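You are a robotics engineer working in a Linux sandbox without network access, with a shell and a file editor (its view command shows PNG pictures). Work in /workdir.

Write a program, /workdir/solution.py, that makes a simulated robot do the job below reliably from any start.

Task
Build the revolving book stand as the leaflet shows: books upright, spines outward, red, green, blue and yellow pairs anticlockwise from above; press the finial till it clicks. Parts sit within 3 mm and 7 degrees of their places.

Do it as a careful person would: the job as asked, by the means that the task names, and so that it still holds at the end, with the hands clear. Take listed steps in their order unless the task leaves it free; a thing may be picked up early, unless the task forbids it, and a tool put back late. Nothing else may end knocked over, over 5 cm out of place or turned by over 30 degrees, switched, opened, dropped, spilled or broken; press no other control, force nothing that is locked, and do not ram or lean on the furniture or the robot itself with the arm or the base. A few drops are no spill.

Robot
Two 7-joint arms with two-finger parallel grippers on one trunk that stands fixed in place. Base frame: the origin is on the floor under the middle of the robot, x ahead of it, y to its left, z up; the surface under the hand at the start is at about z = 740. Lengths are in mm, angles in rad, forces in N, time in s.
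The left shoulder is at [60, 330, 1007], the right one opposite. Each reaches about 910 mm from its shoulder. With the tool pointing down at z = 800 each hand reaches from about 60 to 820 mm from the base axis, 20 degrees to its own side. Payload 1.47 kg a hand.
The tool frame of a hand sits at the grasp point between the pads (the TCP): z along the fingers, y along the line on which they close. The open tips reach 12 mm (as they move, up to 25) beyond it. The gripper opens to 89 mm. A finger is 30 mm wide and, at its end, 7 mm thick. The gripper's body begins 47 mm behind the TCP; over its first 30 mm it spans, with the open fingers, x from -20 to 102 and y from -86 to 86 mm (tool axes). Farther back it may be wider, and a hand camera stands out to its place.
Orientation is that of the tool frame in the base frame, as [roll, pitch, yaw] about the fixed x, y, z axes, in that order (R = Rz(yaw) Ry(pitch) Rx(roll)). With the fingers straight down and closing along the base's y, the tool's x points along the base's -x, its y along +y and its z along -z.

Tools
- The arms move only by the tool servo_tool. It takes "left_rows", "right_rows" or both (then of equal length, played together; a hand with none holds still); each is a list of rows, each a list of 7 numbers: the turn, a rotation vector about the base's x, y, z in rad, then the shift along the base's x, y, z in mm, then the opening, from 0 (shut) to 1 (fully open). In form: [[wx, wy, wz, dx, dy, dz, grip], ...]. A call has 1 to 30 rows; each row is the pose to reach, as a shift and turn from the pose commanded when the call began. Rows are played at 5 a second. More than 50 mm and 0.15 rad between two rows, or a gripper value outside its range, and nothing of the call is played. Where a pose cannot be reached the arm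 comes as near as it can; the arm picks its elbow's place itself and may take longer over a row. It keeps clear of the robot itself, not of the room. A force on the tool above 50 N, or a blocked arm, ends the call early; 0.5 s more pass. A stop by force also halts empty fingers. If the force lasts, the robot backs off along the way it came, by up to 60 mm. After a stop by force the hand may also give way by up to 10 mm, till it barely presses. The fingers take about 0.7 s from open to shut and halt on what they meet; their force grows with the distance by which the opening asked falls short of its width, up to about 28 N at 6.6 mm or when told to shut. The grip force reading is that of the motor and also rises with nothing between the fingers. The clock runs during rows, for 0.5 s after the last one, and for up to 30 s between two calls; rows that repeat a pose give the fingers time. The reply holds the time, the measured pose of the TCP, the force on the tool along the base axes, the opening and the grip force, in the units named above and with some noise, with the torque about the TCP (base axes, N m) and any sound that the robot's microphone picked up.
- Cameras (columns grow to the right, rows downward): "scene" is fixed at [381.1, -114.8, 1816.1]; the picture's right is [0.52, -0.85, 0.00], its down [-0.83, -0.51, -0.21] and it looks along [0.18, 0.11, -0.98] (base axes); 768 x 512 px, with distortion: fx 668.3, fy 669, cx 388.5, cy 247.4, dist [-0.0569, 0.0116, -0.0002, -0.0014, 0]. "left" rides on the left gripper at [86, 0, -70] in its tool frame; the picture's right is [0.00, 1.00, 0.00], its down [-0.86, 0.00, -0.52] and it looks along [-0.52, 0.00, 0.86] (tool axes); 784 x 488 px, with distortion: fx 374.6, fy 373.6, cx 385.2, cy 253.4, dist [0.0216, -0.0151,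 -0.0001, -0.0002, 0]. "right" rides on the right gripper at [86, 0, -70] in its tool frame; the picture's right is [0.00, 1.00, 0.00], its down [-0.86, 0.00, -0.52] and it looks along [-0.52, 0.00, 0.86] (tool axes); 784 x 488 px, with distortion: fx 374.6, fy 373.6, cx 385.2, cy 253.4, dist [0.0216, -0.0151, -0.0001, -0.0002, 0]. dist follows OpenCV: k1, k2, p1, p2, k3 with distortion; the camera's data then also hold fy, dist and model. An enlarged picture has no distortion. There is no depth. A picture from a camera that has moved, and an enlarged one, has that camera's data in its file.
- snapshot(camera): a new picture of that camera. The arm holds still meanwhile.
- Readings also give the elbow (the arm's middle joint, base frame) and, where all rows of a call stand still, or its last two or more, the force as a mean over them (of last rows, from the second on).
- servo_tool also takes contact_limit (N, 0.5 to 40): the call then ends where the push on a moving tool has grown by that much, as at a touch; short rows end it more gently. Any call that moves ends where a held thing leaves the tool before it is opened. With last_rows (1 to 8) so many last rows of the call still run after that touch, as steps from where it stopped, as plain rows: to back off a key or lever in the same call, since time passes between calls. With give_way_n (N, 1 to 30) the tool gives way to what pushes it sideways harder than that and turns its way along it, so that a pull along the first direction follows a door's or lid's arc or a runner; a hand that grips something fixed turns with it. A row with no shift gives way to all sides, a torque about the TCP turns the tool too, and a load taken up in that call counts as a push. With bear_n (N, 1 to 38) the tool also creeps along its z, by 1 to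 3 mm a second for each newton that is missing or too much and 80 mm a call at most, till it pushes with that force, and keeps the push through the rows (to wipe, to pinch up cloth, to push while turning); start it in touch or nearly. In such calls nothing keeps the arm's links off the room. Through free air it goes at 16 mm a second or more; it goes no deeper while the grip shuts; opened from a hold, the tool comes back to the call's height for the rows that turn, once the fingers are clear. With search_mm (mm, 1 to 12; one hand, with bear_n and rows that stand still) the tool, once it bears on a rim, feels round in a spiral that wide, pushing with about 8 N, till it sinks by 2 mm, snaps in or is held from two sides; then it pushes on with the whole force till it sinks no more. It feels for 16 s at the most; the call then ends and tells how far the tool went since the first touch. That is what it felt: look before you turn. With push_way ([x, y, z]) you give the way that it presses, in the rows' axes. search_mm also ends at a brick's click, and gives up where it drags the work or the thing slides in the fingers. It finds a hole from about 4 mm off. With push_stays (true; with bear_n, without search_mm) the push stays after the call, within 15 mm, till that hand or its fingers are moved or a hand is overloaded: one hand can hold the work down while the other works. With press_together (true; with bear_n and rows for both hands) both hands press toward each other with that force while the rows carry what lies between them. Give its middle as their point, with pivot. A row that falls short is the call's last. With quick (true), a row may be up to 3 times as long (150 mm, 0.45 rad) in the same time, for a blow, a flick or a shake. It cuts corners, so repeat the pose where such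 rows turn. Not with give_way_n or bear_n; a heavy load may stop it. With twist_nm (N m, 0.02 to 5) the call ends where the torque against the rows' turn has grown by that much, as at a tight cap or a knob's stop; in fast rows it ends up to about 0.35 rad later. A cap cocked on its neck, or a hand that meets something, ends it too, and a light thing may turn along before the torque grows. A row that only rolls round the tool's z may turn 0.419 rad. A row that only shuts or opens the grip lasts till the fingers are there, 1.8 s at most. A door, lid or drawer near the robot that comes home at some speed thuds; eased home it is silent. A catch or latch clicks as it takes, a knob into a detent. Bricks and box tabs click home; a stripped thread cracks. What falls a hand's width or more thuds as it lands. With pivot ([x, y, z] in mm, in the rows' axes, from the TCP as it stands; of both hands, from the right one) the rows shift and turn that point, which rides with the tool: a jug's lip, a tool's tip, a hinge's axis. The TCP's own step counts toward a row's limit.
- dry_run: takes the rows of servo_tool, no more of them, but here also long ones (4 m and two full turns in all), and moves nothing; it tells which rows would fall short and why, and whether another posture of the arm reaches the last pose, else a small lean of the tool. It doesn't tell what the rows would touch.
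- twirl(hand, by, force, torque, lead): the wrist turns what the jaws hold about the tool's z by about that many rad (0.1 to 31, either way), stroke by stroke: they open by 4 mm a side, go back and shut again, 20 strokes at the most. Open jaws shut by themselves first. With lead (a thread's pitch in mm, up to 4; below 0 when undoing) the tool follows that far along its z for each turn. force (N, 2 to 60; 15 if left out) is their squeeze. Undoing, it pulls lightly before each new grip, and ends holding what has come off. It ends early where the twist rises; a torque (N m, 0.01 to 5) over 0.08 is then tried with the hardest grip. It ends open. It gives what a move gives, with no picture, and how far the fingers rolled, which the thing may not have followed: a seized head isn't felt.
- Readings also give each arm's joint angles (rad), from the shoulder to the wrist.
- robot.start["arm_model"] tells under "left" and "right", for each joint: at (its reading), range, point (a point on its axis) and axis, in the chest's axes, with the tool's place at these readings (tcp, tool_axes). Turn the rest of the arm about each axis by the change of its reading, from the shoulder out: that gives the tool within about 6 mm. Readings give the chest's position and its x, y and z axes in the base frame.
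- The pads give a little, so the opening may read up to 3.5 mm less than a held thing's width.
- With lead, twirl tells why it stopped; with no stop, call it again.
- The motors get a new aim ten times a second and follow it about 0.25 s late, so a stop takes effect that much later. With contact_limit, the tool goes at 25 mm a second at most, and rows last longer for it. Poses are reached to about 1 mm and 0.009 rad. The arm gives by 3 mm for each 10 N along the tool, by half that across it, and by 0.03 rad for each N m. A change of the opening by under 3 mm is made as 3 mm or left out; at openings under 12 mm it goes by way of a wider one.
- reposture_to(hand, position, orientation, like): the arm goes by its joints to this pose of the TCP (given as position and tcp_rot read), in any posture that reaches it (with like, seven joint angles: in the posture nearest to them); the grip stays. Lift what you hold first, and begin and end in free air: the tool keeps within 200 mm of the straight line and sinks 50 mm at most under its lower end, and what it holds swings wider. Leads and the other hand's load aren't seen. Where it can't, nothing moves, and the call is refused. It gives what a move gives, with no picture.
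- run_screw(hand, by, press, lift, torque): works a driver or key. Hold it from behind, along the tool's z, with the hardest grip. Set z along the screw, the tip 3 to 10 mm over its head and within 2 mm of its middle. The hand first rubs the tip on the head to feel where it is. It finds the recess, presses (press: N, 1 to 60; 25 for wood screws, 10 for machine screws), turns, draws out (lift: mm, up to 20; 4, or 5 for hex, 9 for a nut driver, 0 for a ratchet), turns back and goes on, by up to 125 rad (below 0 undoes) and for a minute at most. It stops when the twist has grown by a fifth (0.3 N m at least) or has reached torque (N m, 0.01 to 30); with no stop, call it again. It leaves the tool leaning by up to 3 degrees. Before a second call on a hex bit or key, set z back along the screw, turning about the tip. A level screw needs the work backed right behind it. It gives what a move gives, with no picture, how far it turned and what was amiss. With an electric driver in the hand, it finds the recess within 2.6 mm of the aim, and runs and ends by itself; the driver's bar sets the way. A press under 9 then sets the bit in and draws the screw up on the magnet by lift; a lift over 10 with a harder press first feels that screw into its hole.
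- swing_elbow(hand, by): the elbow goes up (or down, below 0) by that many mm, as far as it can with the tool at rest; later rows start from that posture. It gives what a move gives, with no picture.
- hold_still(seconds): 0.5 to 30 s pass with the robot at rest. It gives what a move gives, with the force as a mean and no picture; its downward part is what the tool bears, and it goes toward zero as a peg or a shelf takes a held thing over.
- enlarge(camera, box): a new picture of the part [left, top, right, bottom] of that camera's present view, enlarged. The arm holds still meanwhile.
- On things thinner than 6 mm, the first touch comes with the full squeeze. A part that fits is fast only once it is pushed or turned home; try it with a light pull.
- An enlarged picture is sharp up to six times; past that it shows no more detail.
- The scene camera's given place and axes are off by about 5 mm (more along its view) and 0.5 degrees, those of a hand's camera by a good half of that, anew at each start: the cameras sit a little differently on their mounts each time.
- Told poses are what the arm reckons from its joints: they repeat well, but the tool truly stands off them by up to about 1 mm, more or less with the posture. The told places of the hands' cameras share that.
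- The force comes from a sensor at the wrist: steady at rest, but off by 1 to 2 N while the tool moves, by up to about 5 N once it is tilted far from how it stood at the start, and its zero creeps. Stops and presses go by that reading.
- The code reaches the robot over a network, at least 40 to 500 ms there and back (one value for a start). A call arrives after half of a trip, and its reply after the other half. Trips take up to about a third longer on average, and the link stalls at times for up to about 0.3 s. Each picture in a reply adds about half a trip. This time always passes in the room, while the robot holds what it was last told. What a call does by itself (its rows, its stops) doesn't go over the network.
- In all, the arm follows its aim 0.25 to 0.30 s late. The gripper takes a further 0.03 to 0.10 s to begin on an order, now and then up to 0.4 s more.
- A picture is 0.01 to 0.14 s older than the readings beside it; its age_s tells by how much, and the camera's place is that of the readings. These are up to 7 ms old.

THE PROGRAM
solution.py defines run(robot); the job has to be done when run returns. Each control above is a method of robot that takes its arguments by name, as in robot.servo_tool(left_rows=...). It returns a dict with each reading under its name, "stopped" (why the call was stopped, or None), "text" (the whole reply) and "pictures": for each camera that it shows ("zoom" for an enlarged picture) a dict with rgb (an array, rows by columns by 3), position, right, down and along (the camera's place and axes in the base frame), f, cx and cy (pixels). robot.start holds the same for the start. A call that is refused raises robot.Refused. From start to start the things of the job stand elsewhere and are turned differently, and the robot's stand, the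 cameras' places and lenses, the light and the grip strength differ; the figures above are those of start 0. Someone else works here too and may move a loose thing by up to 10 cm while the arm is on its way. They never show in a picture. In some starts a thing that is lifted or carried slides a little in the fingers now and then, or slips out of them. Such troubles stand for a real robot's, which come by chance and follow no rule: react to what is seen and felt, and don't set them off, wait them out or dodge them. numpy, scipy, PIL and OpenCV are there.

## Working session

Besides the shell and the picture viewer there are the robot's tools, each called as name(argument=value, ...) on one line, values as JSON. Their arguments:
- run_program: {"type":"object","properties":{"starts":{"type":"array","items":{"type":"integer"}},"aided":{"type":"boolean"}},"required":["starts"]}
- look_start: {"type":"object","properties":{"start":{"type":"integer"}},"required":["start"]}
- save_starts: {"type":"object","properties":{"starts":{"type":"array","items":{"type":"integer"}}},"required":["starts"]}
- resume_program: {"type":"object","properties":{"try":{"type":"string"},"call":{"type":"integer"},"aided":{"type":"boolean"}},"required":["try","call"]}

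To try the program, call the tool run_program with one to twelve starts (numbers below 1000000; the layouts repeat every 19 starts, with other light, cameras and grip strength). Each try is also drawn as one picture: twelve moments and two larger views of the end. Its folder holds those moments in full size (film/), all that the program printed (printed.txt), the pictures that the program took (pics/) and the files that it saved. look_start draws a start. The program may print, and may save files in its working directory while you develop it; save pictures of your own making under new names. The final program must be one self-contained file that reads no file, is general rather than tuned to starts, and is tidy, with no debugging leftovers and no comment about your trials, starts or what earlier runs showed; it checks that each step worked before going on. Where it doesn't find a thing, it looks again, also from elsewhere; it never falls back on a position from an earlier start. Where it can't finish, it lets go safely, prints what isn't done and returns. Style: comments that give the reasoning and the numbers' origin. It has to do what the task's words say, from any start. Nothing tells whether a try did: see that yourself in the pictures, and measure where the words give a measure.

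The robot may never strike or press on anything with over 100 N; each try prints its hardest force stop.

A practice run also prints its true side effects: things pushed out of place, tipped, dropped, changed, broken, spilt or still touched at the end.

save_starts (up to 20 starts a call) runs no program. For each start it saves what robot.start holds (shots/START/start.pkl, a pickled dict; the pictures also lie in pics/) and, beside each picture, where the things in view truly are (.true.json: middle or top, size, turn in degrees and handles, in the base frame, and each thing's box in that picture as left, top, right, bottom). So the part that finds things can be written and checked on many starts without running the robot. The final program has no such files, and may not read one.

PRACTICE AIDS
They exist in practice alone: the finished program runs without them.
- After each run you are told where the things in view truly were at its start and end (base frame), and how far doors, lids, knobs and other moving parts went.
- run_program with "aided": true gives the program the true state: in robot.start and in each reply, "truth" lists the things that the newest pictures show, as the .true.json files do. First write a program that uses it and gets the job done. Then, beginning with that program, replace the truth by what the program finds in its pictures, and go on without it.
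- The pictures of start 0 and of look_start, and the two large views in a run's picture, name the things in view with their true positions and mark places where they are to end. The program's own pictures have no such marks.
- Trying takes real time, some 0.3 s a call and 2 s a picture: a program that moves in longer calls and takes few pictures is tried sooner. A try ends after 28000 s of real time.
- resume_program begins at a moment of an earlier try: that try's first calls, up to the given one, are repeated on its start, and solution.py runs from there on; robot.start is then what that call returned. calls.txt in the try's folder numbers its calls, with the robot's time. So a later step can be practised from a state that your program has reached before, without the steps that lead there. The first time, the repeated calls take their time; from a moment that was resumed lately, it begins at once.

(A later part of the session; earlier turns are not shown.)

```bash
cd /workdir && wc -l src/*.py && cat src/10_base.py src/12_shapes.py src/14_view.py
```

```text
   94 src/10_base.py
  165 src/12_shapes.py
  208 src/14_view.py
  186 src/16_find.py
  177 src/20_hand.py
  228 src/30_bench.py
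  344 src/40_job.py
 1402 total
"""Builds the revolving book stand in the leaflet's order."""
import itertools
from functools import partial

import cv2
import numpy as np
from scipy import ndimage
from scipy.spatial import cKDTree
from scipy.spatial.transform import Rotation

PI = np.pi
UP = np.array([0.0, 0.0, 1.0])
TABLE = 740.0
TRAY = 748.0
FULL_OPENING = 89.0
SHOULDER = {"left": np.array([60.0, 330.0, 1007.0]), "right": np.array([60.0, -330.0, 1007.0])}
CAMERA_TILT = 0.543


class Trouble(Exception):
    """A step did not work out."""


def turn(vector):
    return Rotation.from_rotvec(np.array(vector, float)).as_matrix()


def turn_z(angle):
    c, s = np.cos(angle), np.sin(angle)
    return np.array([[c, -s, 0.0], [s, c, 0.0], [0.0, 0.0, 1.0]])


def turn_vector(matrix):
    return Rotation.from_matrix(matrix).as_rotvec()


def wrap(angle, period=2 * PI):
    return (angle + period / 2) % period - period / 2


def norm(vector):
    return float(np.linalg.norm(vector))


def at_height(point, z):
    return np.array([point[0], point[1], z], float)


def distances(points, others):
    """How far each point is from the nearest of the others, seen from above."""
    return cKDTree(others[:, :2]).query(points[:, :2])[0]


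class Pose:
    """A place p and axes R; `a @ b` chains two poses, `a(points)` carries points along."""

    def __init__(self, p=(0, 0, 0), R=np.eye(3)):
        self.p, self.R = np.array(p, float), np.array(R, float)

    def __call__(self, points):
        return np.asarray(points, float) @ self.R.T + self.p

    def __matmul__(self, other):
        return Pose(self(other.p), self.R @ other.R)

    def inverse(self):
        return Pose(-self.p @ self.R, self.R.T)

    def shifted(self, by):
        return Pose(self.p + by, self.R)

    @property
    def yaw(self):
        """Taken from the y axis, which stays level when a hand tilts about its closing line."""
        return float(np.arctan2(-self.R[0, 1], self.R[1, 1]))


def upright(point, yaw=0.0):
    return Pose(point, turn_z(yaw))


def tool_pose(point, heading, tilt=0.0):
    """Fingers down with the camera on the side `heading`; `tilt` swings the tips to that side."""
    return Pose(point, turn_z(heading) @ np.diag([1.0, -1.0, -1.0]) @ turn([0, tilt, 0]))


def heading_of(tool):
    return wrap(tool.yaw + PI)


def tip_reach(opening):
    """How far the tips stand beyond the TCP: they swing on 55 mm links, from 25 mm at an
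    opening of 18 mm to 12 mm when fully open."""
    return np.sqrt(55.0 ** 2 - ((opening - 18.0) / 2) ** 2) - 30.0
# ---------------------------------------------------------------------------------------------
# Shapes. Sizes were measured in enlarged hand-camera pictures of the kit. Each part's frame
# lies in the middle of its underside with z up.
# ---------------------------------------------------------------------------------------------

FOOT_HEIGHT, SPINDLE_HEIGHT, RING_HEIGHT = 18.0, 156.0, 8.0
PLATE, STOREY, TOP_PLATE, BOSS = 15.0, 80.0, 8.0, 14.0
HOLE_AT, SLOT_AT, SLOT_DEPTH, PIN_DEPTH = 65.0, (44.0, -13.5), 9.0, 8.0
DECK_SEAT = TABLE + FOOT_HEIGHT + RING_HEIGHT
SPINDLE_TOP = TABLE + SPINDLE_HEIGHT


def line(a, b, count):
    """Edge samples are rows of a point and the edge's direction there."""
    a, b = np.array(a, float), np.array(b, float)
    shares = (np.arange(count) + 1) / (count + 1)
    return np.c_[a + np.outer(shares, b - a), np.tile((b - a) / norm(b - a), (count, 1))]


def circle(centre, radius, count):
    a = np.arange(count) * 2 * PI / count
    return np.c_[centre + radius * np.c_[np.cos(a), np.sin(a), 0 * a], -np.sin(a), np.cos(a), 0 * a]


def fourfold(*samples):
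    rows = np.vstack(samples).reshape(-1, 3)
    return np.vstack([(rows @ turn_z(k * PI / 2).T).reshape(-1, 6) for k in range(4)])


def box_corners(box):
    return np.array(list(itertools.product(*zip(*box))), float)


def box_edges(box, spacing):
    return np.vstack([line(a, b, max(8, int(norm(b - a) / spacing)))
                      for a, b in itertools.combinations(box_corners(box), 2) if (a != b).sum() == 1])


def behind_boxes(points, eye, boxes):
    """Which points a box hides. Boxes are shrunk by 0.3 mm so as not to hide their own edges."""
    hidden = np.zeros(len(points), bool)
    way = eye - points + 1e-9
    for low, high in boxes:
        a, b = (np.add(low, 0.3) - points) / way, (np.add(high, -0.3) - points) / way
        enter, leave = np.minimum(a, b).max(1), np.maximum(a, b).min(1)
        hidden |= (enter < leave) & (leave > 0) & (enter < 1)
    return hidden


class Shape:
    """A part's visible edges, and boxes that stand for its bulk."""

    def __init__(self, name, edges, boxes):
        self.name, self.edges, self.boxes = name, np.vstack(edges), boxes
        self.height = max(high[2] for _, high in boxes)
        self.cloud = np.vstack([
            list(itertools.product(*[np.linspace(a, b, int((b - a) / 7) + 2) for a, b in zip(*box)]))
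            for box in boxes])

    def outline(self, eye):
        return self.edges[~behind_boxes(self.edges[:, :3], eye, self.boxes)]


class Turned(Shape):
    """A turned part, from its profile of (z, radius); its outline depends on the viewpoint."""

    def __init__(self, name, profile, rims, boxes, spacing):
        super().__init__(name, [circle((0, 0, z), r, count) for z, r, count in rims], boxes)
        self.profile = np.array(profile, float)
        self.flank = np.vstack([line((r0, 0, z0), (r1, 0, z1), max(1, int((z1 - z0) / spacing)))
                                for (z0, r0), (z1, r1) in zip(profile, profile[1:]) if z1 - z0 > 1])

    def outline(self, eye):
        r, _, z, dr, _, dz = self.flank.T
        grazing = (r + dr / dz * (eye[2] - z)) / (np.hypot(eye[0], eye[1]) + 1e-9)
        samples = [self.edges]
        for side in (1, -1):
            a = np.arctan2(eye[1], eye[0]) + side * np.arccos(np.clip(grazing, -1, 1))
            c, s = np.cos(a), np.sin(a)
            samples.append(np.c_[r * c, r * s, z, dr * c, dr * s, dz][abs(grazing) < 1])
        samples = np.vstack(samples)
        way = eye - samples[:, :3]
        way /= np.linalg.norm(way, axis=1, keepdims=True)
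        ray = samples[:, None, :3] + np.geomspace(0.7, 150, 40)[:, None] * way[:, None]
        bulk = np.interp(ray[..., 2], *self.profile.T, left=0, right=0)
        return samples[~(np.hypot(ray[..., 0], ray[..., 1]) < bulk - 0.1).any(1)]


FOOT = Turned("foot", [(0, 70), (7.5, 70), (18, 55.5), (18.01, 4), (151, 4), (156, 2)],
              [(7.5, 70, 80), (156, 2, 16)],
              [((-x, -y, 0), (x, y, 13)) for x, y in ((69, 17), (61, 37), (50, 50), (37, 61), (17, 69))]
              + [((-4, -4, 13), (4, 4, 156))], 4)
RING = Turned("bearing ring", [(0, 18), (8, 18)], [(0, 18, 40), (8, 18, 60), (8, 4.4, 30)],
              [((-16, -16, 0), (16, 16, 8))], 3)
LOWER_DECK = Shape("lower deck", [
    fourfold(line((75, -75, 15), (75, 75, 15), 24), line((75, -75, 0), (75, 75, 0), 8),
             circle((HOLE_AT, HOLE_AT, 15), 4.25, 16),
             line((18, -10.75, 15), (70, -10.75, 15), 10), line((18, -16.25, 15), (70, -16.25, 15), 10),
             line((15.5, -15.5, 95), (15.5, 15.5, 95), 8)),
    circle((0, 0, 95), 4.55, 24)],
    [((-75, -75, 0), (75, 75, 15)), ((-15.5, -15.5, 15), (15.5, 15.5, 95))])
TOP_DECK = Shape("top deck", [
    fourfold(line((75, -75, 8), (75, 75, 8), 24), line((75, -75, 0), (75, 75, 0), 8),
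             circle((HOLE_AT, HOLE_AT, 8), 4.75, 20)),
    circle((0, 0, 22), 18, 30), circle((0, 0, 22), 4.4, 24)],
    [((-75, -75, 0), (75, 75, 8)), ((-13, -13, 8), (13, 13, 22))])
PARTITION_BOX = ((-25.85, -2.45, 0.1), (25.85, 2.45, 88.9))
PARTITION = Shape("partition", [box_edges(PARTITION_BOX, 5)], [PARTITION_BOX])
POST = Turned("post", [(0, 2), (4, 3.9), (8, 3.9), (8.01, 6.7), (17, 6.7), (19, 4.8), (22, 6.3),
                       (26, 4.6), (42, 6.2), (54, 6.2), (70, 4.7), (75, 6.3), (79, 4.8), (81, 6.7),
                       (89, 6.7), (89.01, 3.9), (94, 3.9), (98.2, 2.2)],
              [(8.01, 6.7, 30), (89, 6.7, 36), (98.2, 2.2, 16)], [((-6.5, -6.5, 0), (6.5, 6.5, 98))], 2.5)
FINIAL = Turned("finial", [(0, 11), (13, 11), (15.5, 5.8), (21, 9.7), (24, 9.9), (31, 4)],
                [(0, 11, 40), (0, 4.2, 20), (13, 11, 40), (31, 4, 12)], [((-10, -10, 0), (10, 10, 31))], 1.2)
# A book's spine faces its +x. The block of pages lies a little inside the covers.
BOOK = Shape("book", [
    *[line((-25, y, z), (23, y, z), 10) for y in (-12, 12) for z in (0, 69.4)],
    *[line((x, y, 0), (x, y, 70), 8) for x, y in ((-25, -12), (-25, 12), (24.4, -11.4), (24.4, 11.4))],
    *[line((24.9, -11, z), (24.9, 11, z), 10) for z in (0.5, 69.3)],
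    *[line((-23.8, y, 69.4), (21.9, y, 69.4), 14) for y in (-9.75, 9.75)],
    *[line((x, -9.75, 69), (x, 9.75, 69), 10) for x in (-23.8, 21.9)]],
    [((-24.5, -11.6, 0), (24.5, 11.6, 69))])


def gripper_boxes(opening):
    """The gripper's bulk in the tool frame, as one hand's camera shows the other hand."""
    gap, tip = opening / 2, tip_reach(opening)
    finger = [((-15, gap, tip - 42), (15, gap + 6.5, tip)),              # the thin end
              ((-15, gap, tip - 52), (15, gap + 15, tip - 7.5)),         # the rib on its back
              ((-15, gap, tip - 55), (15, gap + 20, tip - 41)),
              ((-15, gap + 3, tip - 75), (15, gap + 36, tip - 52)),
              ((-15, gap + 20, tip - 85), (15, min(gap + 60, 86), tip - 62))]
    mirrored = [((low[0], -high[1], low[2]), (high[0], -low[1], high[2])) for low, high in finger]
    return finger + mirrored + [((-28, -60, -85), (28, 60, -47)), ((-53, -55, -250), (42, 55, -83)),
                                ((74, -16, -100), (110, 16, -58)), ((30, -10, -130), (90, 10, -80))]


def clearance(points, tool, opening):
    """The gap between the gripper and the nearest of these points."""
    q = tool.inverse()(points)
    return min(np.linalg.norm(np.maximum(np.maximum(low - q, q - high), 0), axis=1).min()
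               for low, high in gripper_boxes(opening))


class Thing:
    """A part and where it was last seen or put."""

    def __init__(self, shape, pose, colour=None):
        self.shape, self.pose, self.colour = shape, pose, colour
        self.seat = None    # its pose on the lower deck, once it is there

    @property
    def cloud(self):
        return self.pose(self.shape.cloud)

    @property
    def middle(self):
        return self.pose(UP * self.shape.height / 2)

    @property
    def stands(self):
        return self.pose.R[2, 2] > 0.9

    def __str__(self):
        return f"{self.colour} {self.shape.name}" if self.colour else self.shape.name
# ---------------------------------------------------------------------------------------------
# Pictures, and fitting a shape's edges to them.
# ---------------------------------------------------------------------------------------------

# Ranges of hue (degrees) and saturation, and the least brightness, sampled from the kit. Pale wood
# loses its colour in glare; only its brightness then tells it from the grey tray.
COLOURS = {
    "wood": [(14, 33, 0.33, 1, 25)], "pale": [(31, 64, 0.25, 0.6, 80), (31, 64, 0.1, 0.6, 200)],
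    "brass": [(33, 60, 0.55, 1, 30)], "white": [(-40, 320, 0, 0.24, 175)],
    "felt": [(75, 195, 0.05, 0.42, 12)], "red": [(-30, 13, 0.36, 1, 35)],
    "green": [(85, 170, 0.38, 1, 25)], "blue": [(200, 255, 0.3, 1, 25)],
    "yellow": [(38, 66, 0.42, 1, 60)]}
FELT_TINT = np.array([0.833, 1.0, 0.85])


class View:
    """One picture of a hand camera, freed of lens distortion."""

    def __init__(self, picture, hand):
        self.hand, self.tool = hand, hand.pose
        self.fingers = gripper_boxes(hand.opening)[:10]
        self.load = [Thing(hand.thing.shape, hand.thing.pose)] if hand.thing else []
        # The camera's data count from a pixel's corner, OpenCV from its middle.
        self.K = np.array([[picture["f"], 0, picture["cx"] - 0.5],
                           [0, picture.get("fy", picture["f"]), picture["cy"] - 0.5], [0, 0, 1]])
        self.rgb = np.ascontiguousarray(picture["rgb"], np.uint8)
        self.size = self.rgb.shape[1::-1]
        if picture.get("dist") is not None:
            maps = cv2.initUndistortRectifyMap(self.K, np.array(picture["dist"], float), None, self.K,
                                               self.size, cv2.CV_32FC1)
            self.rgb = cv2.remap(self.rgb, *maps, cv2.INTER_CUBIC, borderMode=cv2.BORDER_REPLICATE)
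        self.smooth = cv2.GaussianBlur(self.rgb.astype(np.float32), (0, 0), 0.9)
        u, _, v = np.linalg.svd(np.array([picture[k] for k in ("right", "down", "along")], float).T)
        self.told = Pose(picture["position"], u @ v)
        self.masks = {}

    @property
    def camera(self):
        return self.told @ self.hand.mount

    def project(self, points):
        q = self.camera.inverse()(np.atleast_2d(points)) @ self.K.T
        return q[:, :2] / np.maximum(q[:, 2:], 1.0)

    def sees(self, points, screens=()):
        """Which points lie in the picture, hidden neither by the fingers nor by other things."""
        pixels = self.project(points)
        seen = (pixels > 3).all(1) & (pixels < np.subtract(self.size, 4)).all(1)
        for pose, boxes in [(self.tool, self.fingers)] + [(t.pose, t.shape.boxes) for t in screens]:
            back = pose.inverse()
            seen &= ~behind_boxes(back(points), back(self.camera.p), boxes)
        return seen

    def clear_of(self, screens):
        """Where the picture shows neither the fingers nor these things."""
        mask = np.ones(self.size[::-1], np.uint8)
        for pose, boxes in [(self.tool, self.fingers)] + [(t.pose, t.shape.boxes) for t in screens]:
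            for low, high in boxes:
                corners = self.project(pose(box_corners((np.add(low, -3), np.add(high, 3)))))
                cv2.fillConvexPoly(mask, cv2.convexHull(np.clip(corners, -9999, 9999).astype(np.int32)), 0)
        return mask.astype(np.float32)

    def felt_balance(self):
        """Channel gains that give the table's felt its usual tint, undoing the colour cast."""
        r, g, b = self.smooth.transpose(2, 0, 1)
        felt = np.median(self.smooth[(g > 1.06 * r) & (g > b) & (g < 1.7 * r)], axis=0)
        return np.clip(np.nan_to_num(FELT_TINT * felt[1] / felt, nan=1.0), 0.8, 1.25)

    def mask(self, name):
        if name not in self.masks:
            self.masks[name] = self.segment(name)
        return self.masks[name]

    def segment(self, name):
        """Where the picture shows a colour; "dark" is a hole or slot in wood."""
        if name == "dark":
            red = self.smooth[..., 0]
            around = cv2.morphologyEx(red, cv2.MORPH_CLOSE, np.ones((25, 25), np.uint8))
            return (red < 0.5 * around).astype(np.float32)
        balanced = (self.smooth * self.hand.balance).astype(np.float32)
        hue, saturation, value = cv2.split(cv2.cvtColor(balanced, cv2.COLOR_RGB2HSV))
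        hue = (hue + 40) % 360 - 40
        return np.float32(np.any([(hue >= h0) & (hue <= h1) & (saturation >= s0) & (saturation <= s1)
                                  & (value >= darkest) for h0, h1, s0, s1, darkest in COLOURS[name]], axis=0))

    def shows(self, name, points, screens=()):
        """The colour mask at those points that are in sight."""
        u, v = np.round(self.project(points)[self.sees(points, screens)]).astype(int).T
        return self.mask(name)[v, u]

    def edges_across(self, pixels, normals, reach):
        """Offsets and strengths (0 to 1) of the six clearest edges along each normal."""
        steps = np.arange(-reach - 1, reach + 1.01, 0.5)
        along = np.c_[normals[:, 1], -normals[:, 0]]
        lanes = []
        for aside in (-1.5, 0, 1.5):
            at = ((pixels + aside * along)[:, None] + steps[:, None] * normals[:, None]).astype(np.float32)
            lanes.append(cv2.remap(self.smooth, at[..., 0], at[..., 1], cv2.INTER_CUBIC,
                                   borderMode=cv2.BORDER_REPLICATE))
        mean = sum(lanes) / 3
        slope = np.linalg.norm(mean[:, 2:] - mean[:, :-2], axis=2)
        askew = np.linalg.norm(lanes[2] - lanes[0], axis=2)[:, 2:-2] / 3
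        before, here, after = slope[:, :-2], slope[:, 1:-1], slope[:, 2:]
        # Grain alone gives slopes of about 2 grey levels a pixel; edges that run askew count less.
        clear = np.maximum(here - 1.5 * askew - 1.5, 0) * (here >= before) * (here > after)
        offsets = steps[2:-2] + 0.25 * (before - after) / np.minimum(before - 2 * here + after, -1e-3)
        best = np.argsort(-clear, axis=1)[:, :6]
        clear = np.take_along_axis(clear, best, 1)
        return np.take_along_axis(offsets, best, 1) * (clear > 0), clear / (clear + 4)


def nudged(pose, step, about=(0, 0, 0)):
    """The pose after a shift and a turn (six numbers) in its own axes, about a point of its own."""
    R = turn(step[3:])
    return pose @ Pose(step[:3] + about - R @ about, R)


class Edges:
    """A shape's outline laid over one picture, with the picture's edges near each sample."""

    def __init__(self, shape, pose, view, spread, about, screens):
        samples = shape.outline(pose.inverse()(view.camera.p))
        screens = [*screens, *(load for load in view.load if load.shape is not shape)]
        samples = samples[view.sees(pose(samples[:, :3]), screens)]
        self.view, self.points = view, samples[:, :3]
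        self.pixels = view.project(pose(self.points))
        along = view.project(pose(self.points + 0.05 * samples[:, 3:])) - self.pixels
        self.normals = np.c_[-along[:, 1], along[:, 0]] / (np.hypot(*along.T)[:, None] + 1e-12)
        self.jacobian = np.stack([self.shift(nudged(pose, 1e-3 * axis, about)) * 1e3
                                  for axis in np.eye(6)], axis=1)
        # An edge is good to about 0.7 pixels, and the models to about 0.2 mm.
        self.blur = np.full(len(samples), np.hypot(0.7, 0.2 * view.K[0, 0] / norm(pose.p - view.camera.p)))
        self.offsets = self.strengths = np.zeros((0, 6))
        if len(samples):
            reach = np.linalg.norm(self.jacobian * spread, axis=1).max() * 2.5 + 7 * self.blur[0]
            self.offsets, self.strengths = view.edges_across(self.pixels, self.normals, min(int(reach), 120))

    def shift(self, pose):
        return ((self.view.project(pose(self.points)) - self.pixels) * self.normals).sum(1)


class Fit:
    """The pose near `guess` at which a shape's outline lies best on the pictures' edges.

    `spread` tells how far off the guess may be (three shifts, three turns, in the shape's axes).
    A cloud of trial poses that shrinks round the best one gets past stray edges; least squares
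    then finish. `support` is the share of the visible outline that lies on an edge."""

    DICE = np.random.default_rng(0)

    def __init__(self, shape, guess, views, spread, about=(0, 0, 0), screens=(), start=np.zeros(6)):
        spread, about = np.maximum(spread, 1e-6), np.array(about, float)
        self.step, self.support, self.supports = start.copy(), 0.0, [0.0]
        self.pose = nudged(guess, self.step, about)
        for share, slack in [(1, 1), (0.6, 1), (0.35, 1), (0.2, 1), (0.1, 1), (0, 3), (0, 2), (0, 1), (0, 1)]:
            self.edges = [Edges(shape, self.pose, view, share * spread, about, screens) for view in views]
            J, blur, offsets, strengths = (np.concatenate([getattr(e, name) for e in self.edges])
                                           for name in ("jacobian", "blur", "offsets", "strengths"))
            if len(J) < 15:
                return
            if share:
                trials = np.vstack([np.zeros(6), self.DICE.normal(size=(500, 6))]) * share * spread
                width = np.hypot(blur, 0.3 * share * np.linalg.norm(J * spread, axis=1))
                moved = (trials @ J.T / width).astype(np.float32)
                near = np.zeros_like(moved)
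                for offset, strength in zip(np.float32(offsets.T / width), np.float32(strengths.T)):
                    near = np.maximum(near, strength / (1 + (moved - offset) ** 2))
                self.step += trials[np.argmax(near.mean(1) - 0.002 * (((self.step + trials) / spread) ** 2).sum(1))]
            else:
                weights = strengths / (1 + (offsets / (slack * blur[:, None])) ** 2) ** 2
                self.matched = offsets[np.arange(len(J)), weights.argmax(1)]
                self.weight = weights.max(1) / blur ** 2
                normal = J.T @ (J * self.weight[:, None]) + np.diag(spread ** -2.0)
                self.step += np.linalg.solve(normal, J.T @ (self.weight * self.matched) - self.step / spread ** 2)
            self.pose = nudged(guess, self.step, about)
        met = [((abs(e.offsets) < 1.5 * e.blur[:, None]) & (e.strengths > 0.25)).any(1) for e in self.edges]
        self.support, self.supports = float(np.concatenate(met).mean()), [m.sum() / max(len(m), 1) for m in met]


def best_fit(shape, guess, views, spread, about=(0, 0, 0), screens=()):
    """A fit can settle on a parallel edge, so a doubtful one is tried again from where it ended."""
    best = Fit(shape, guess, views, spread, about, screens)
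    for _ in range(3):
        if best.support > 0.9:
            break
        best = max(best, Fit(shape, guess, views, spread, about, screens, best.step), key=lambda f: f.support)
    return best


def calibrate(hand, fits):
    """Finds how the camera sits on its mount: only with the right mount do views of the deck
    from several headings and places agree. Returns the deck's pose and the misfit in pixels."""
    deck = upright(np.mean([fit.pose.p for fit in fits], axis=0), fits[0].pose.yaw)
    deck.p[2] = min((TABLE, TRAY, DECK_SEAT), key=lambda z: abs(z - deck.p[2]) - 5 * (z == TRAY))

    def misses(x):
        hand.mount = nudged(Pose(), x[:6])
        return np.concatenate([(fit.edges[0].shift(nudged(deck, x[6:])) - fit.matched) * np.sqrt(fit.weight)
                               for fit in fits])

    # The mount is told to 3 mm and 0.3 degrees; the deck lies level at a known height.
    spread = np.array([3, 3, 3, 0.005, 0.005, 0.005, 9, 9, 0.05, 0.001, 0.001, 0.1])
    x = np.zeros(12)
    for _ in range(4):
        miss = misses(x)
        J = np.stack([(misses(x + 1e-4 * axis) - miss) * 1e4 for axis in np.eye(12)], axis=1)
        x -= np.linalg.solve(J.T @ J + np.diag(spread ** -2.0), J.T @ miss + x / spread ** 2)
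    return nudged(deck, x[6:]), float(np.sqrt(np.mean(misses(x) ** 2)))
```

```bash
cd /workdir && cat src/16_find.py src/20_hand.py
```

```text
# ---------------------------------------------------------------------------------------------
# Finding things anywhere on the table. Colour masks are laid out as plans at the height of a
# part's top; only what truly lies at that height coincides in pictures from several places.
# ---------------------------------------------------------------------------------------------

class Plan:
    """A grid over the table, by default over all that the arms reach; rows run along x."""

    CELL = 1.5

    def __init__(self, views, screens=(), low=(190, -760), high=(950, 560)):
        self.views, self.low = views, np.array(low, float)
        self.clear = [view.clear_of(screens) for view in views]
        self.shape = tuple(((high - self.low) / self.CELL).astype(int))

    def place(self, cells):
        return self.low + self.CELL * np.asarray(cells)

    def stack(self, colour, heights):
        """For each view: where the colour shows at all these heights, and where that is in sight."""
        shown, seen = [], []
        for view, clear in zip(self.views, self.clear):
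            both, camera, planes = np.dstack([view.mask(colour), clear]), view.camera, []
            for z in heights:
                plane = np.c_[[0, self.CELL, 0], [self.CELL, 0, 0], at_height(self.low, z) - camera.p]
                planes.append(cv2.warpPerspective(both, view.K @ camera.R.T @ plane, self.shape[::-1],
                                                  flags=cv2.INTER_LINEAR | cv2.WARP_INVERSE_MAP))
            least = np.min(planes, axis=0)
            shown.append(least[..., 0] * least[..., 1])
            seen.append(least[..., 1])
        return np.array(shown), np.array(seen)

    def layer(self, colour, *heights):
        """The share of the views that show the colour; what only one view covers counts less."""
        shown, seen = self.stack(colour, heights)
        return shown.sum(0) / np.maximum(seen.sum(0), 1.7)

    def match(self, terms, radius, yaws=(0.0,)):
        """The best score and yaw in each cell. A term is a layer and a function of x and y in the
        part's frame that tells where the layer should be set and where it should not."""
        half = int(radius / self.CELL)
        x, y = np.mgrid[-half:half + 1, -half:half + 1] * self.CELL
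        best, best_yaw = np.full(self.shape, -9.0, np.float32), np.zeros(self.shape)
        for yaw in yaws:
            score, (c, s) = 0, (np.cos(yaw), np.sin(yaw))
            for layer, pattern in terms:
                inside, outside = pattern(c * x + s * y, c * y - s * x)
                kernel = (inside / inside.sum() - outside / outside.sum()) / len(terms)
                score = score + cv2.filter2D(layer, -1, kernel.astype(np.float32), borderType=cv2.BORDER_CONSTANT)
            best_yaw[score > best] = yaw
            best = np.maximum(best, score)
        return best, best_yaw

    def peaks(self, matches, least, apart, most):
        """The best scores with their poses; `matches` holds a match for each height of rest."""
        levels = list(matches)
        scores = np.array([matches[z][0] for z in levels])
        rows, columns = np.indices(self.shape)
        found = []
        while len(found) < most and scores.max() > least:
            level, i, j = np.unravel_index(scores.argmax(), scores.shape)
            place, yaw = at_height(self.place((i, j)), levels[level]), matches[levels[level]][1][i, j]
            found.append((float(scores.max()), upright(place, yaw)))
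            scores[:, np.hypot(rows - i, columns - j) < apart / self.CELL] = -9
        return found


def disc(radius, gap, rim):
    return lambda x, y: (np.hypot(x, y) < radius, abs(np.hypot(x, y) - radius - gap - rim / 2) < rim / 2)


def oblong(half_x, half_y, gap, rim):
    def pattern(x, y):
        out = np.maximum(abs(x) - half_x, abs(y) - half_y)
        return out < 0, (out > gap) & (out < gap + rim)
    return pattern


def corner_holes(x, y):
    return disc(4, 2, 3)(abs(x) - HOLE_AT, abs(y) - HOLE_AT)


def slots(x, y):
    four = [oblong(25, 2.5, 2, 4)(a - SLOT_AT[0], b - SLOT_AT[1]) for a, b in ((x, y), (y, -x), (-x, -y), (-y, x))]
    return np.any(four, axis=0)


def find_foot(plan):
    return plan.peaks({TABLE: plan.match([(plan.layer("wood", TABLE + 10), disc(68, 4, 9))], 84)}, 0.45, 80, 2)


def find_deck(plan, thickness, levels, marks):
    matches = {}
    for z in levels:
        dark = plan.layer("dark", z + thickness)
        terms = [(plan.layer("wood", z + thickness), oblong(74, 74, 3, 6))] + [(dark, mark) for mark in marks]
        matches[z] = plan.match(terms, 118, np.radians(np.arange(-45, 45, 2.5)))
    return plan.peaks(matches, 0.3, 100, 3)


def find_lower_deck(plan):
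    return find_deck(plan, PLATE, [TRAY - 3], [corner_holes, slots])


def find_top_deck(plan):
    return find_deck(plan, TOP_PLATE, [TRAY - 3], [corner_holes])


def find_ring(plan):
    return plan.peaks({z: plan.match([(plan.layer("brass", z + RING_HEIGHT), disc(17, 3, 4))], 26)
                       for z in (TABLE, TRAY)}, 0.35, 25, 4)


def find_finial(plan):
    return plan.peaks({z: plan.match([(plan.layer("brass", z + 11), disc(11, 9, 5))], 27)
                       for z in (TABLE, TRAY)}, 0.25, 25, 8)


def find_partitions(plan):
    layer = plan.layer("pale", *(TRAY + np.array([15, 40, 65, 87])))
    return plan.peaks({TRAY: plan.match([(layer, oblong(25, 2.3, 3, 6))], 38, np.radians(np.arange(0, 180, 4)))},
                      0.35, 30, 6)


def find_posts(plan):
    layer = plan.layer("wood", *(TRAY + np.array([16, 35, 55, 75, 90])))
    return plan.peaks({TRAY + 2: plan.match([(layer, disc(5, 5, 6))], 18)}, 0.4, 25, 6)


def find_books(plan):
    return plan.peaks({z: plan.match([(plan.layer("white", z + 69), oblong(22, 9.5, 1.5, 4))], 34,
                                     np.radians(np.arange(0, 180, 5))) for z in (TABLE, TRAY)}, 0.4, 24, 12)


def grid(*axes):
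    return np.array(list(itertools.product(*axes)), float)


def book_colour(pose, views, screens):
    """The colour of a book's covers, or None if they show none."""
    covers = pose(grid(np.linspace(-20, 20, 9), (-11.7, 11.7), (20, 35, 45, 55, 62, 69.5)))
    share = {name: np.concatenate([view.shows(name, covers, screens) for view in views] + [[0]]).mean()
             for name in ("red", "green", "blue", "yellow")}
    name = max(share, key=share.get)
    return name if share[name] > 0.2 else None


def spine_evidence(pose, colour, views, screens):
    """Above zero if the pose's +x end is the spine: that end is bound in the covers' colour,
    while the other shows the pages. Both are taken at the same distance from the pages' middle."""
    end = np.vstack([grid((23.6, 24.4, 25.2), np.linspace(-6, 6, 7), (69.7,)),
                     grid((26.3,), np.linspace(-6, 6, 5), (15, 22, 35, 65))])
    shares = [np.concatenate([view.shows(colour, pose(end * (side, 1, 1) - (0.95, 0, 0)), screens)
                              for view in views] + [[0]]).mean() for side in (1, -1)]
    return float(shares[0] - shares[1])


def lying_finial(middle, yaw):
    """The finial on its side, where it tips 0.12 rad onto its bulb; `middle` is on the surface."""
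    return upright(middle, yaw) @ Pose([-13, 0, 11], turn([0, PI / 2 + 0.12, 0]))


def bare_felt(plan, foot=None):
    """For each cell, how far it is to anything but bare felt, were the foot taken away."""
    felt = np.uint8(cv2.medianBlur(plan.stack("felt", [TABLE])[0].max(0), 5) > 0.5)
    if foot:
        felt[np.linalg.norm(plan.place(np.dstack(np.indices(plan.shape))) - foot.pose.p[:2], axis=2) < 75] = 1
    return cv2.distanceTransform(np.pad(felt[1:-1, 1:-1], 1), cv2.DIST_L2, 5) * plan.CELL


def leaflet_foot(x, y):
    out = np.maximum(-x, abs(y) - 211)
    return (out < 0) & (x < 50), (out > 3) & (out < 20) & (x < 50)


def fixtures(plan):
    """Points on the leaflet's board, which rises at about 58 degrees, and on the rims of the two
    trays. Each of the three leaves an oblong gap of its own size in the felt."""
    covered = 1 - plan.stack("felt", [TABLE])[0].max(0)
    board = [(0.62 * z, y, z) for y, z in grid(range(-210, 211, 10), range(0, 290, 10))]
    kinds = [(leaflet_foot, board)]
    for x, y in ((173, 147), (137, 125)):
        kinds.append((oblong(x, y, 2, 8), box_edges(((2 - x, 2 - y, 8), (x - 2, y - 2, 18)), 5)[:, :3]))
    return np.vstack([np.zeros((1, 3))] + [
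        pose(points) for pattern, points in kinds for _, pose in plan.peaks(
            {TABLE: plan.match([(covered, pattern)], 242, np.radians(np.arange(-21, 22, 1.5)))}, 0.5, 100, 1)])
# ---------------------------------------------------------------------------------------------
# One arm with its gripper and camera.
# ---------------------------------------------------------------------------------------------

# Fingertips and loads cross the table at this height, which clears the finished stand.
CROSSING = SPINDLE_TOP + 25


class Hand:
    """One arm, moved by whole poses in the base frame."""

    def __init__(self, robot, side):
        self.robot, self.side, self.sign = robot, side, 1 if side == "left" else -1
        self.mount = Pose()             # how the camera truly sits, in its told axes
        self.balance = np.ones(3)
        self.thing = self.held = None   # the load, and its pose in the tool frame
        self.asked_opening = FULL_OPENING
        self.read(robot.start)
        self.aim = self.pose            # rows count from the commanded pose, so it is tracked here
        self.wide = View(robot.start["pictures"][side], self)

    def read(self, reply):
        def value(name):
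            return reply[f"{self.side}_{name}"]
        self.reply = reply
        self.pose = Pose(value("position"), Rotation.from_euler("xyz", value("tcp_rot")).as_matrix())
        self.force = np.array(value("ft_force"), float)
        self.opening = float(value("opening"))
        self.joints = np.array(value("joint angles"), float)
        if self.thing:
            self.thing.pose = self.pose @ self.held

    def look(self, points=None):
        """A new picture, enlarged round the given points if there are any."""
        if points is not None:
            pixels = self.wide.project((self.wide.tool @ self.pose.inverse())(points))
            size = np.array(self.wide.size, float)
            low, high = np.clip(pixels.min(0) - 25, 0, size), np.clip(pixels.max(0) + 25, 0, size)
            half = size / 2 * max(((high - low) / size).max(), 1 / 6)
            if half[0] < 0.45 * size[0]:
                middle = np.clip((low + high) / 2, half, size - half)
                box = np.r_[middle - half, middle + half].tolist()
                return View(self.robot.enlarge(camera=self.side, box=box)["pictures"]["zoom"], self)
        return View(self.robot.snapshot(camera=self.side)["pictures"][self.side], self)

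    def bearing(self, point):
        d = point - SHOULDER[self.side]
        return np.arctan2(d[1], d[0])

    def spare_reach(self, tool):
        """By the arm's model the wrist lies 247 mm behind the TCP and 76 mm toward the shoulder,
        and at most 649 mm from it."""
        along, way = tool.R[:, 2], tool.p - 247 * tool.R[:, 2] - SHOULDER[self.side]
        return 649 - np.hypot(way @ along, norm(np.cross(way, along)) - 76)

    def within_reach(self, tool):
        for _ in range(3):
            tool = tool.shifted(turn_z(self.bearing(tool.p))[:, 0] * min(self.spare_reach(tool) - 6, 0))
        return tool

    def wrist(self, tool=None):
        """The last joint's angle, anticlockwise from above, now or foreseen for a pose. It is zero
        with the camera facing away from the forearm and ends at 3.05 rad either way."""
        now = self.joints[6] * self.sign
        if tool is None:
            return now
        return wrap(now + tool.yaw - self.aim.yaw - self.bearing(tool.p) + self.bearing(self.aim.p))

    def play(self, poses, **options):
        """Plays poses as rows; True if a touch, a force or a slip stopped them."""
        while poses:
            # 20 rows keep a call's turn under half a revolution, where rotation vectors wrap.
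            part, poses, start = poses[:20], poses[20:], self.aim
            rows = np.array([np.r_[turn_vector(q.R @ start.R.T).round(3), (q.p - start.p).round(1),
                                   self.asked_opening / FULL_OPENING] for q in part])
            self.read(self.robot.servo_tool(**{f"{self.side}_rows": rows.tolist()}, **options))
            by, shift = rows[-1, :3], rows[-1, 3:6]
            if "bear_n" in options or (self.reply["stopped"] and "contact_limit" not in options):
                self.aim = self.pose
            else:
                # After a touch the commanded pose lies on the line, as far along as the tool got.
                share = (self.pose.p - start.p) @ shift / (shift @ shift + 1e-9) if self.reply["stopped"] else 1
                self.aim = Pose(start.p + share * shift, turn(np.clip(share, 0, 1) * by) @ start.R)
            if self.reply["stopped"]:
                return True
        return False

    def path(self, stops, speed):
        """Straight legs in steps of one row, turning the way that keeps the wrist off its end."""
        poses, start, wrist = [], self.aim, self.wrist()
        for stop in stops:
            by = self.wrist(stop) - wrist + self.bearing(stop.p) - self.bearing(start.p)
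            lean = turn_vector(turn_z(-by) @ stop.R @ start.R.T)
            count = int(max(norm(stop.p - start.p) / (speed / 5), np.hypot(by, norm(lean)) / 0.14)) + 1
            for share in np.arange(1, count + 1) / count:
                poses.append(self.within_reach(Pose(start.p + share * (stop.p - start.p),
                                                    turn_z(share * by) @ turn(share * lean) @ start.R)))
            start, wrist = stop, self.wrist(stop)
        return poses

    def go(self, *stops, speed=220.0, opening=None):
        """Moves through free air."""
        if opening is not None:
            self.asked_opening = opening
        poses = self.path(stops, speed)
        if self.play(poses + poses[-1:]):
            raise Trouble(f"the {self.side} arm was stopped: {self.reply['stopped']}")
        if norm(self.pose.p - self.aim.p) > 4 or norm(turn_vector(self.pose.R @ self.aim.R.T)) > 0.04:
            self.aim = self.pose
            raise Trouble(f"the {self.side} arm fell short of its aim")
        # Readings scatter round the commanded pose, so leaning on them keeps the reckoning true.
        self.aim = Pose(0.85 * self.aim.p + 0.15 * self.pose.p,
                        turn(0.15 * turn_vector(self.pose.R @ self.aim.R.T)) @ self.aim.R)

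    def feel(self, tool, speed, limit):
        """Moves until the push has grown by `limit`; True if it did."""
        return self.play(self.path([tool], speed), contact_limit=limit)

    def set_opening(self, opening):
        self.asked_opening = opening
        self.play([self.aim])

    def lifted(self, tool):
        """The pose raised till fingers, camera and load are above everything."""
        points = [box_corners(box) for box in gripper_boxes(18)]
        if self.thing:
            points.append(self.held(self.thing.shape.cloud))
        return tool.shifted(UP * max(CROSSING - tool(np.vstack(points))[:, 2].min(), 0))

    def travel(self, tool, opening=None):
        """Up, across and down. The arm's spare joint creeps, and is set right on the way."""
        if self.lifted(self.aim).p[2] > self.aim.p[2] + 1:
            self.go(self.lifted(self.aim))
        if max(abs(self.joints[[2, 4]])) > 0.9 and self.aim.R[2, 2] < -0.99:
            self.straighten(self.aim)
        above = self.lifted(tool)
        self.go(above, above, tool, opening=opening)

    def straighten(self, tool):
        """Goes by the joints to a pose, with the elbow upright over the arm."""
        bearing = self.bearing(tool.p)
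        like = [-self.sign * bearing, 0.0, 0.0, 2.0, 0.0, 1.0, self.sign * wrap(heading_of(tool) - bearing)]
        try:
            self.read(self.robot.reposture_to(
                hand=self.side, position=tool.p.tolist(), like=[float(a) for a in like],
                orientation=Rotation.from_matrix(tool.R).as_euler("xyz").tolist()))
            self.aim = self.pose if self.reply["stopped"] else tool
        except self.robot.Refused:
            self.go(tool)

    def holding_at(self, goal):
        """The tool's pose that puts the load at `goal`."""
        return goal @ self.held.inverse()

    def settle(self, goal, within=0.6):
        """Brings the load's underside to `goal`. The joints move in steps worth up to 1 mm, while
        the readings are good to 0.1 mm, so the aim is nudged till a step falls near enough."""
        self.go(self.holding_at(goal), speed=120)
        for _ in range(4):
            miss = at_height(goal.p - self.thing.pose.p, 0)
            if norm(miss) < within:
                break
            self.play([self.aim.shifted(0.5 * miss)])

    def lower(self, z, limit=4.0):
        """Lowers the load till it rests; True if that is at the height `z`. Stops come 0.3 s late,
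        so the first and last millimetres, where a touch is likely, go slowly."""
        for stop, speed, push in ((max(self.thing.pose.p[2] - 9, z + 4), 7, limit), (z + 4, 25, 2 * limit),
                                  (z - 4, 7, limit)):
            way = self.thing.pose.p[2] - stop
            if way > 1 and self.feel(self.aim.shifted(-UP * way), speed, push):
                break
        return self.thing.pose.p[2] < z + 3

    def release(self, opening):
        self.set_opening(opening)
        self.thing = self.held = None
```

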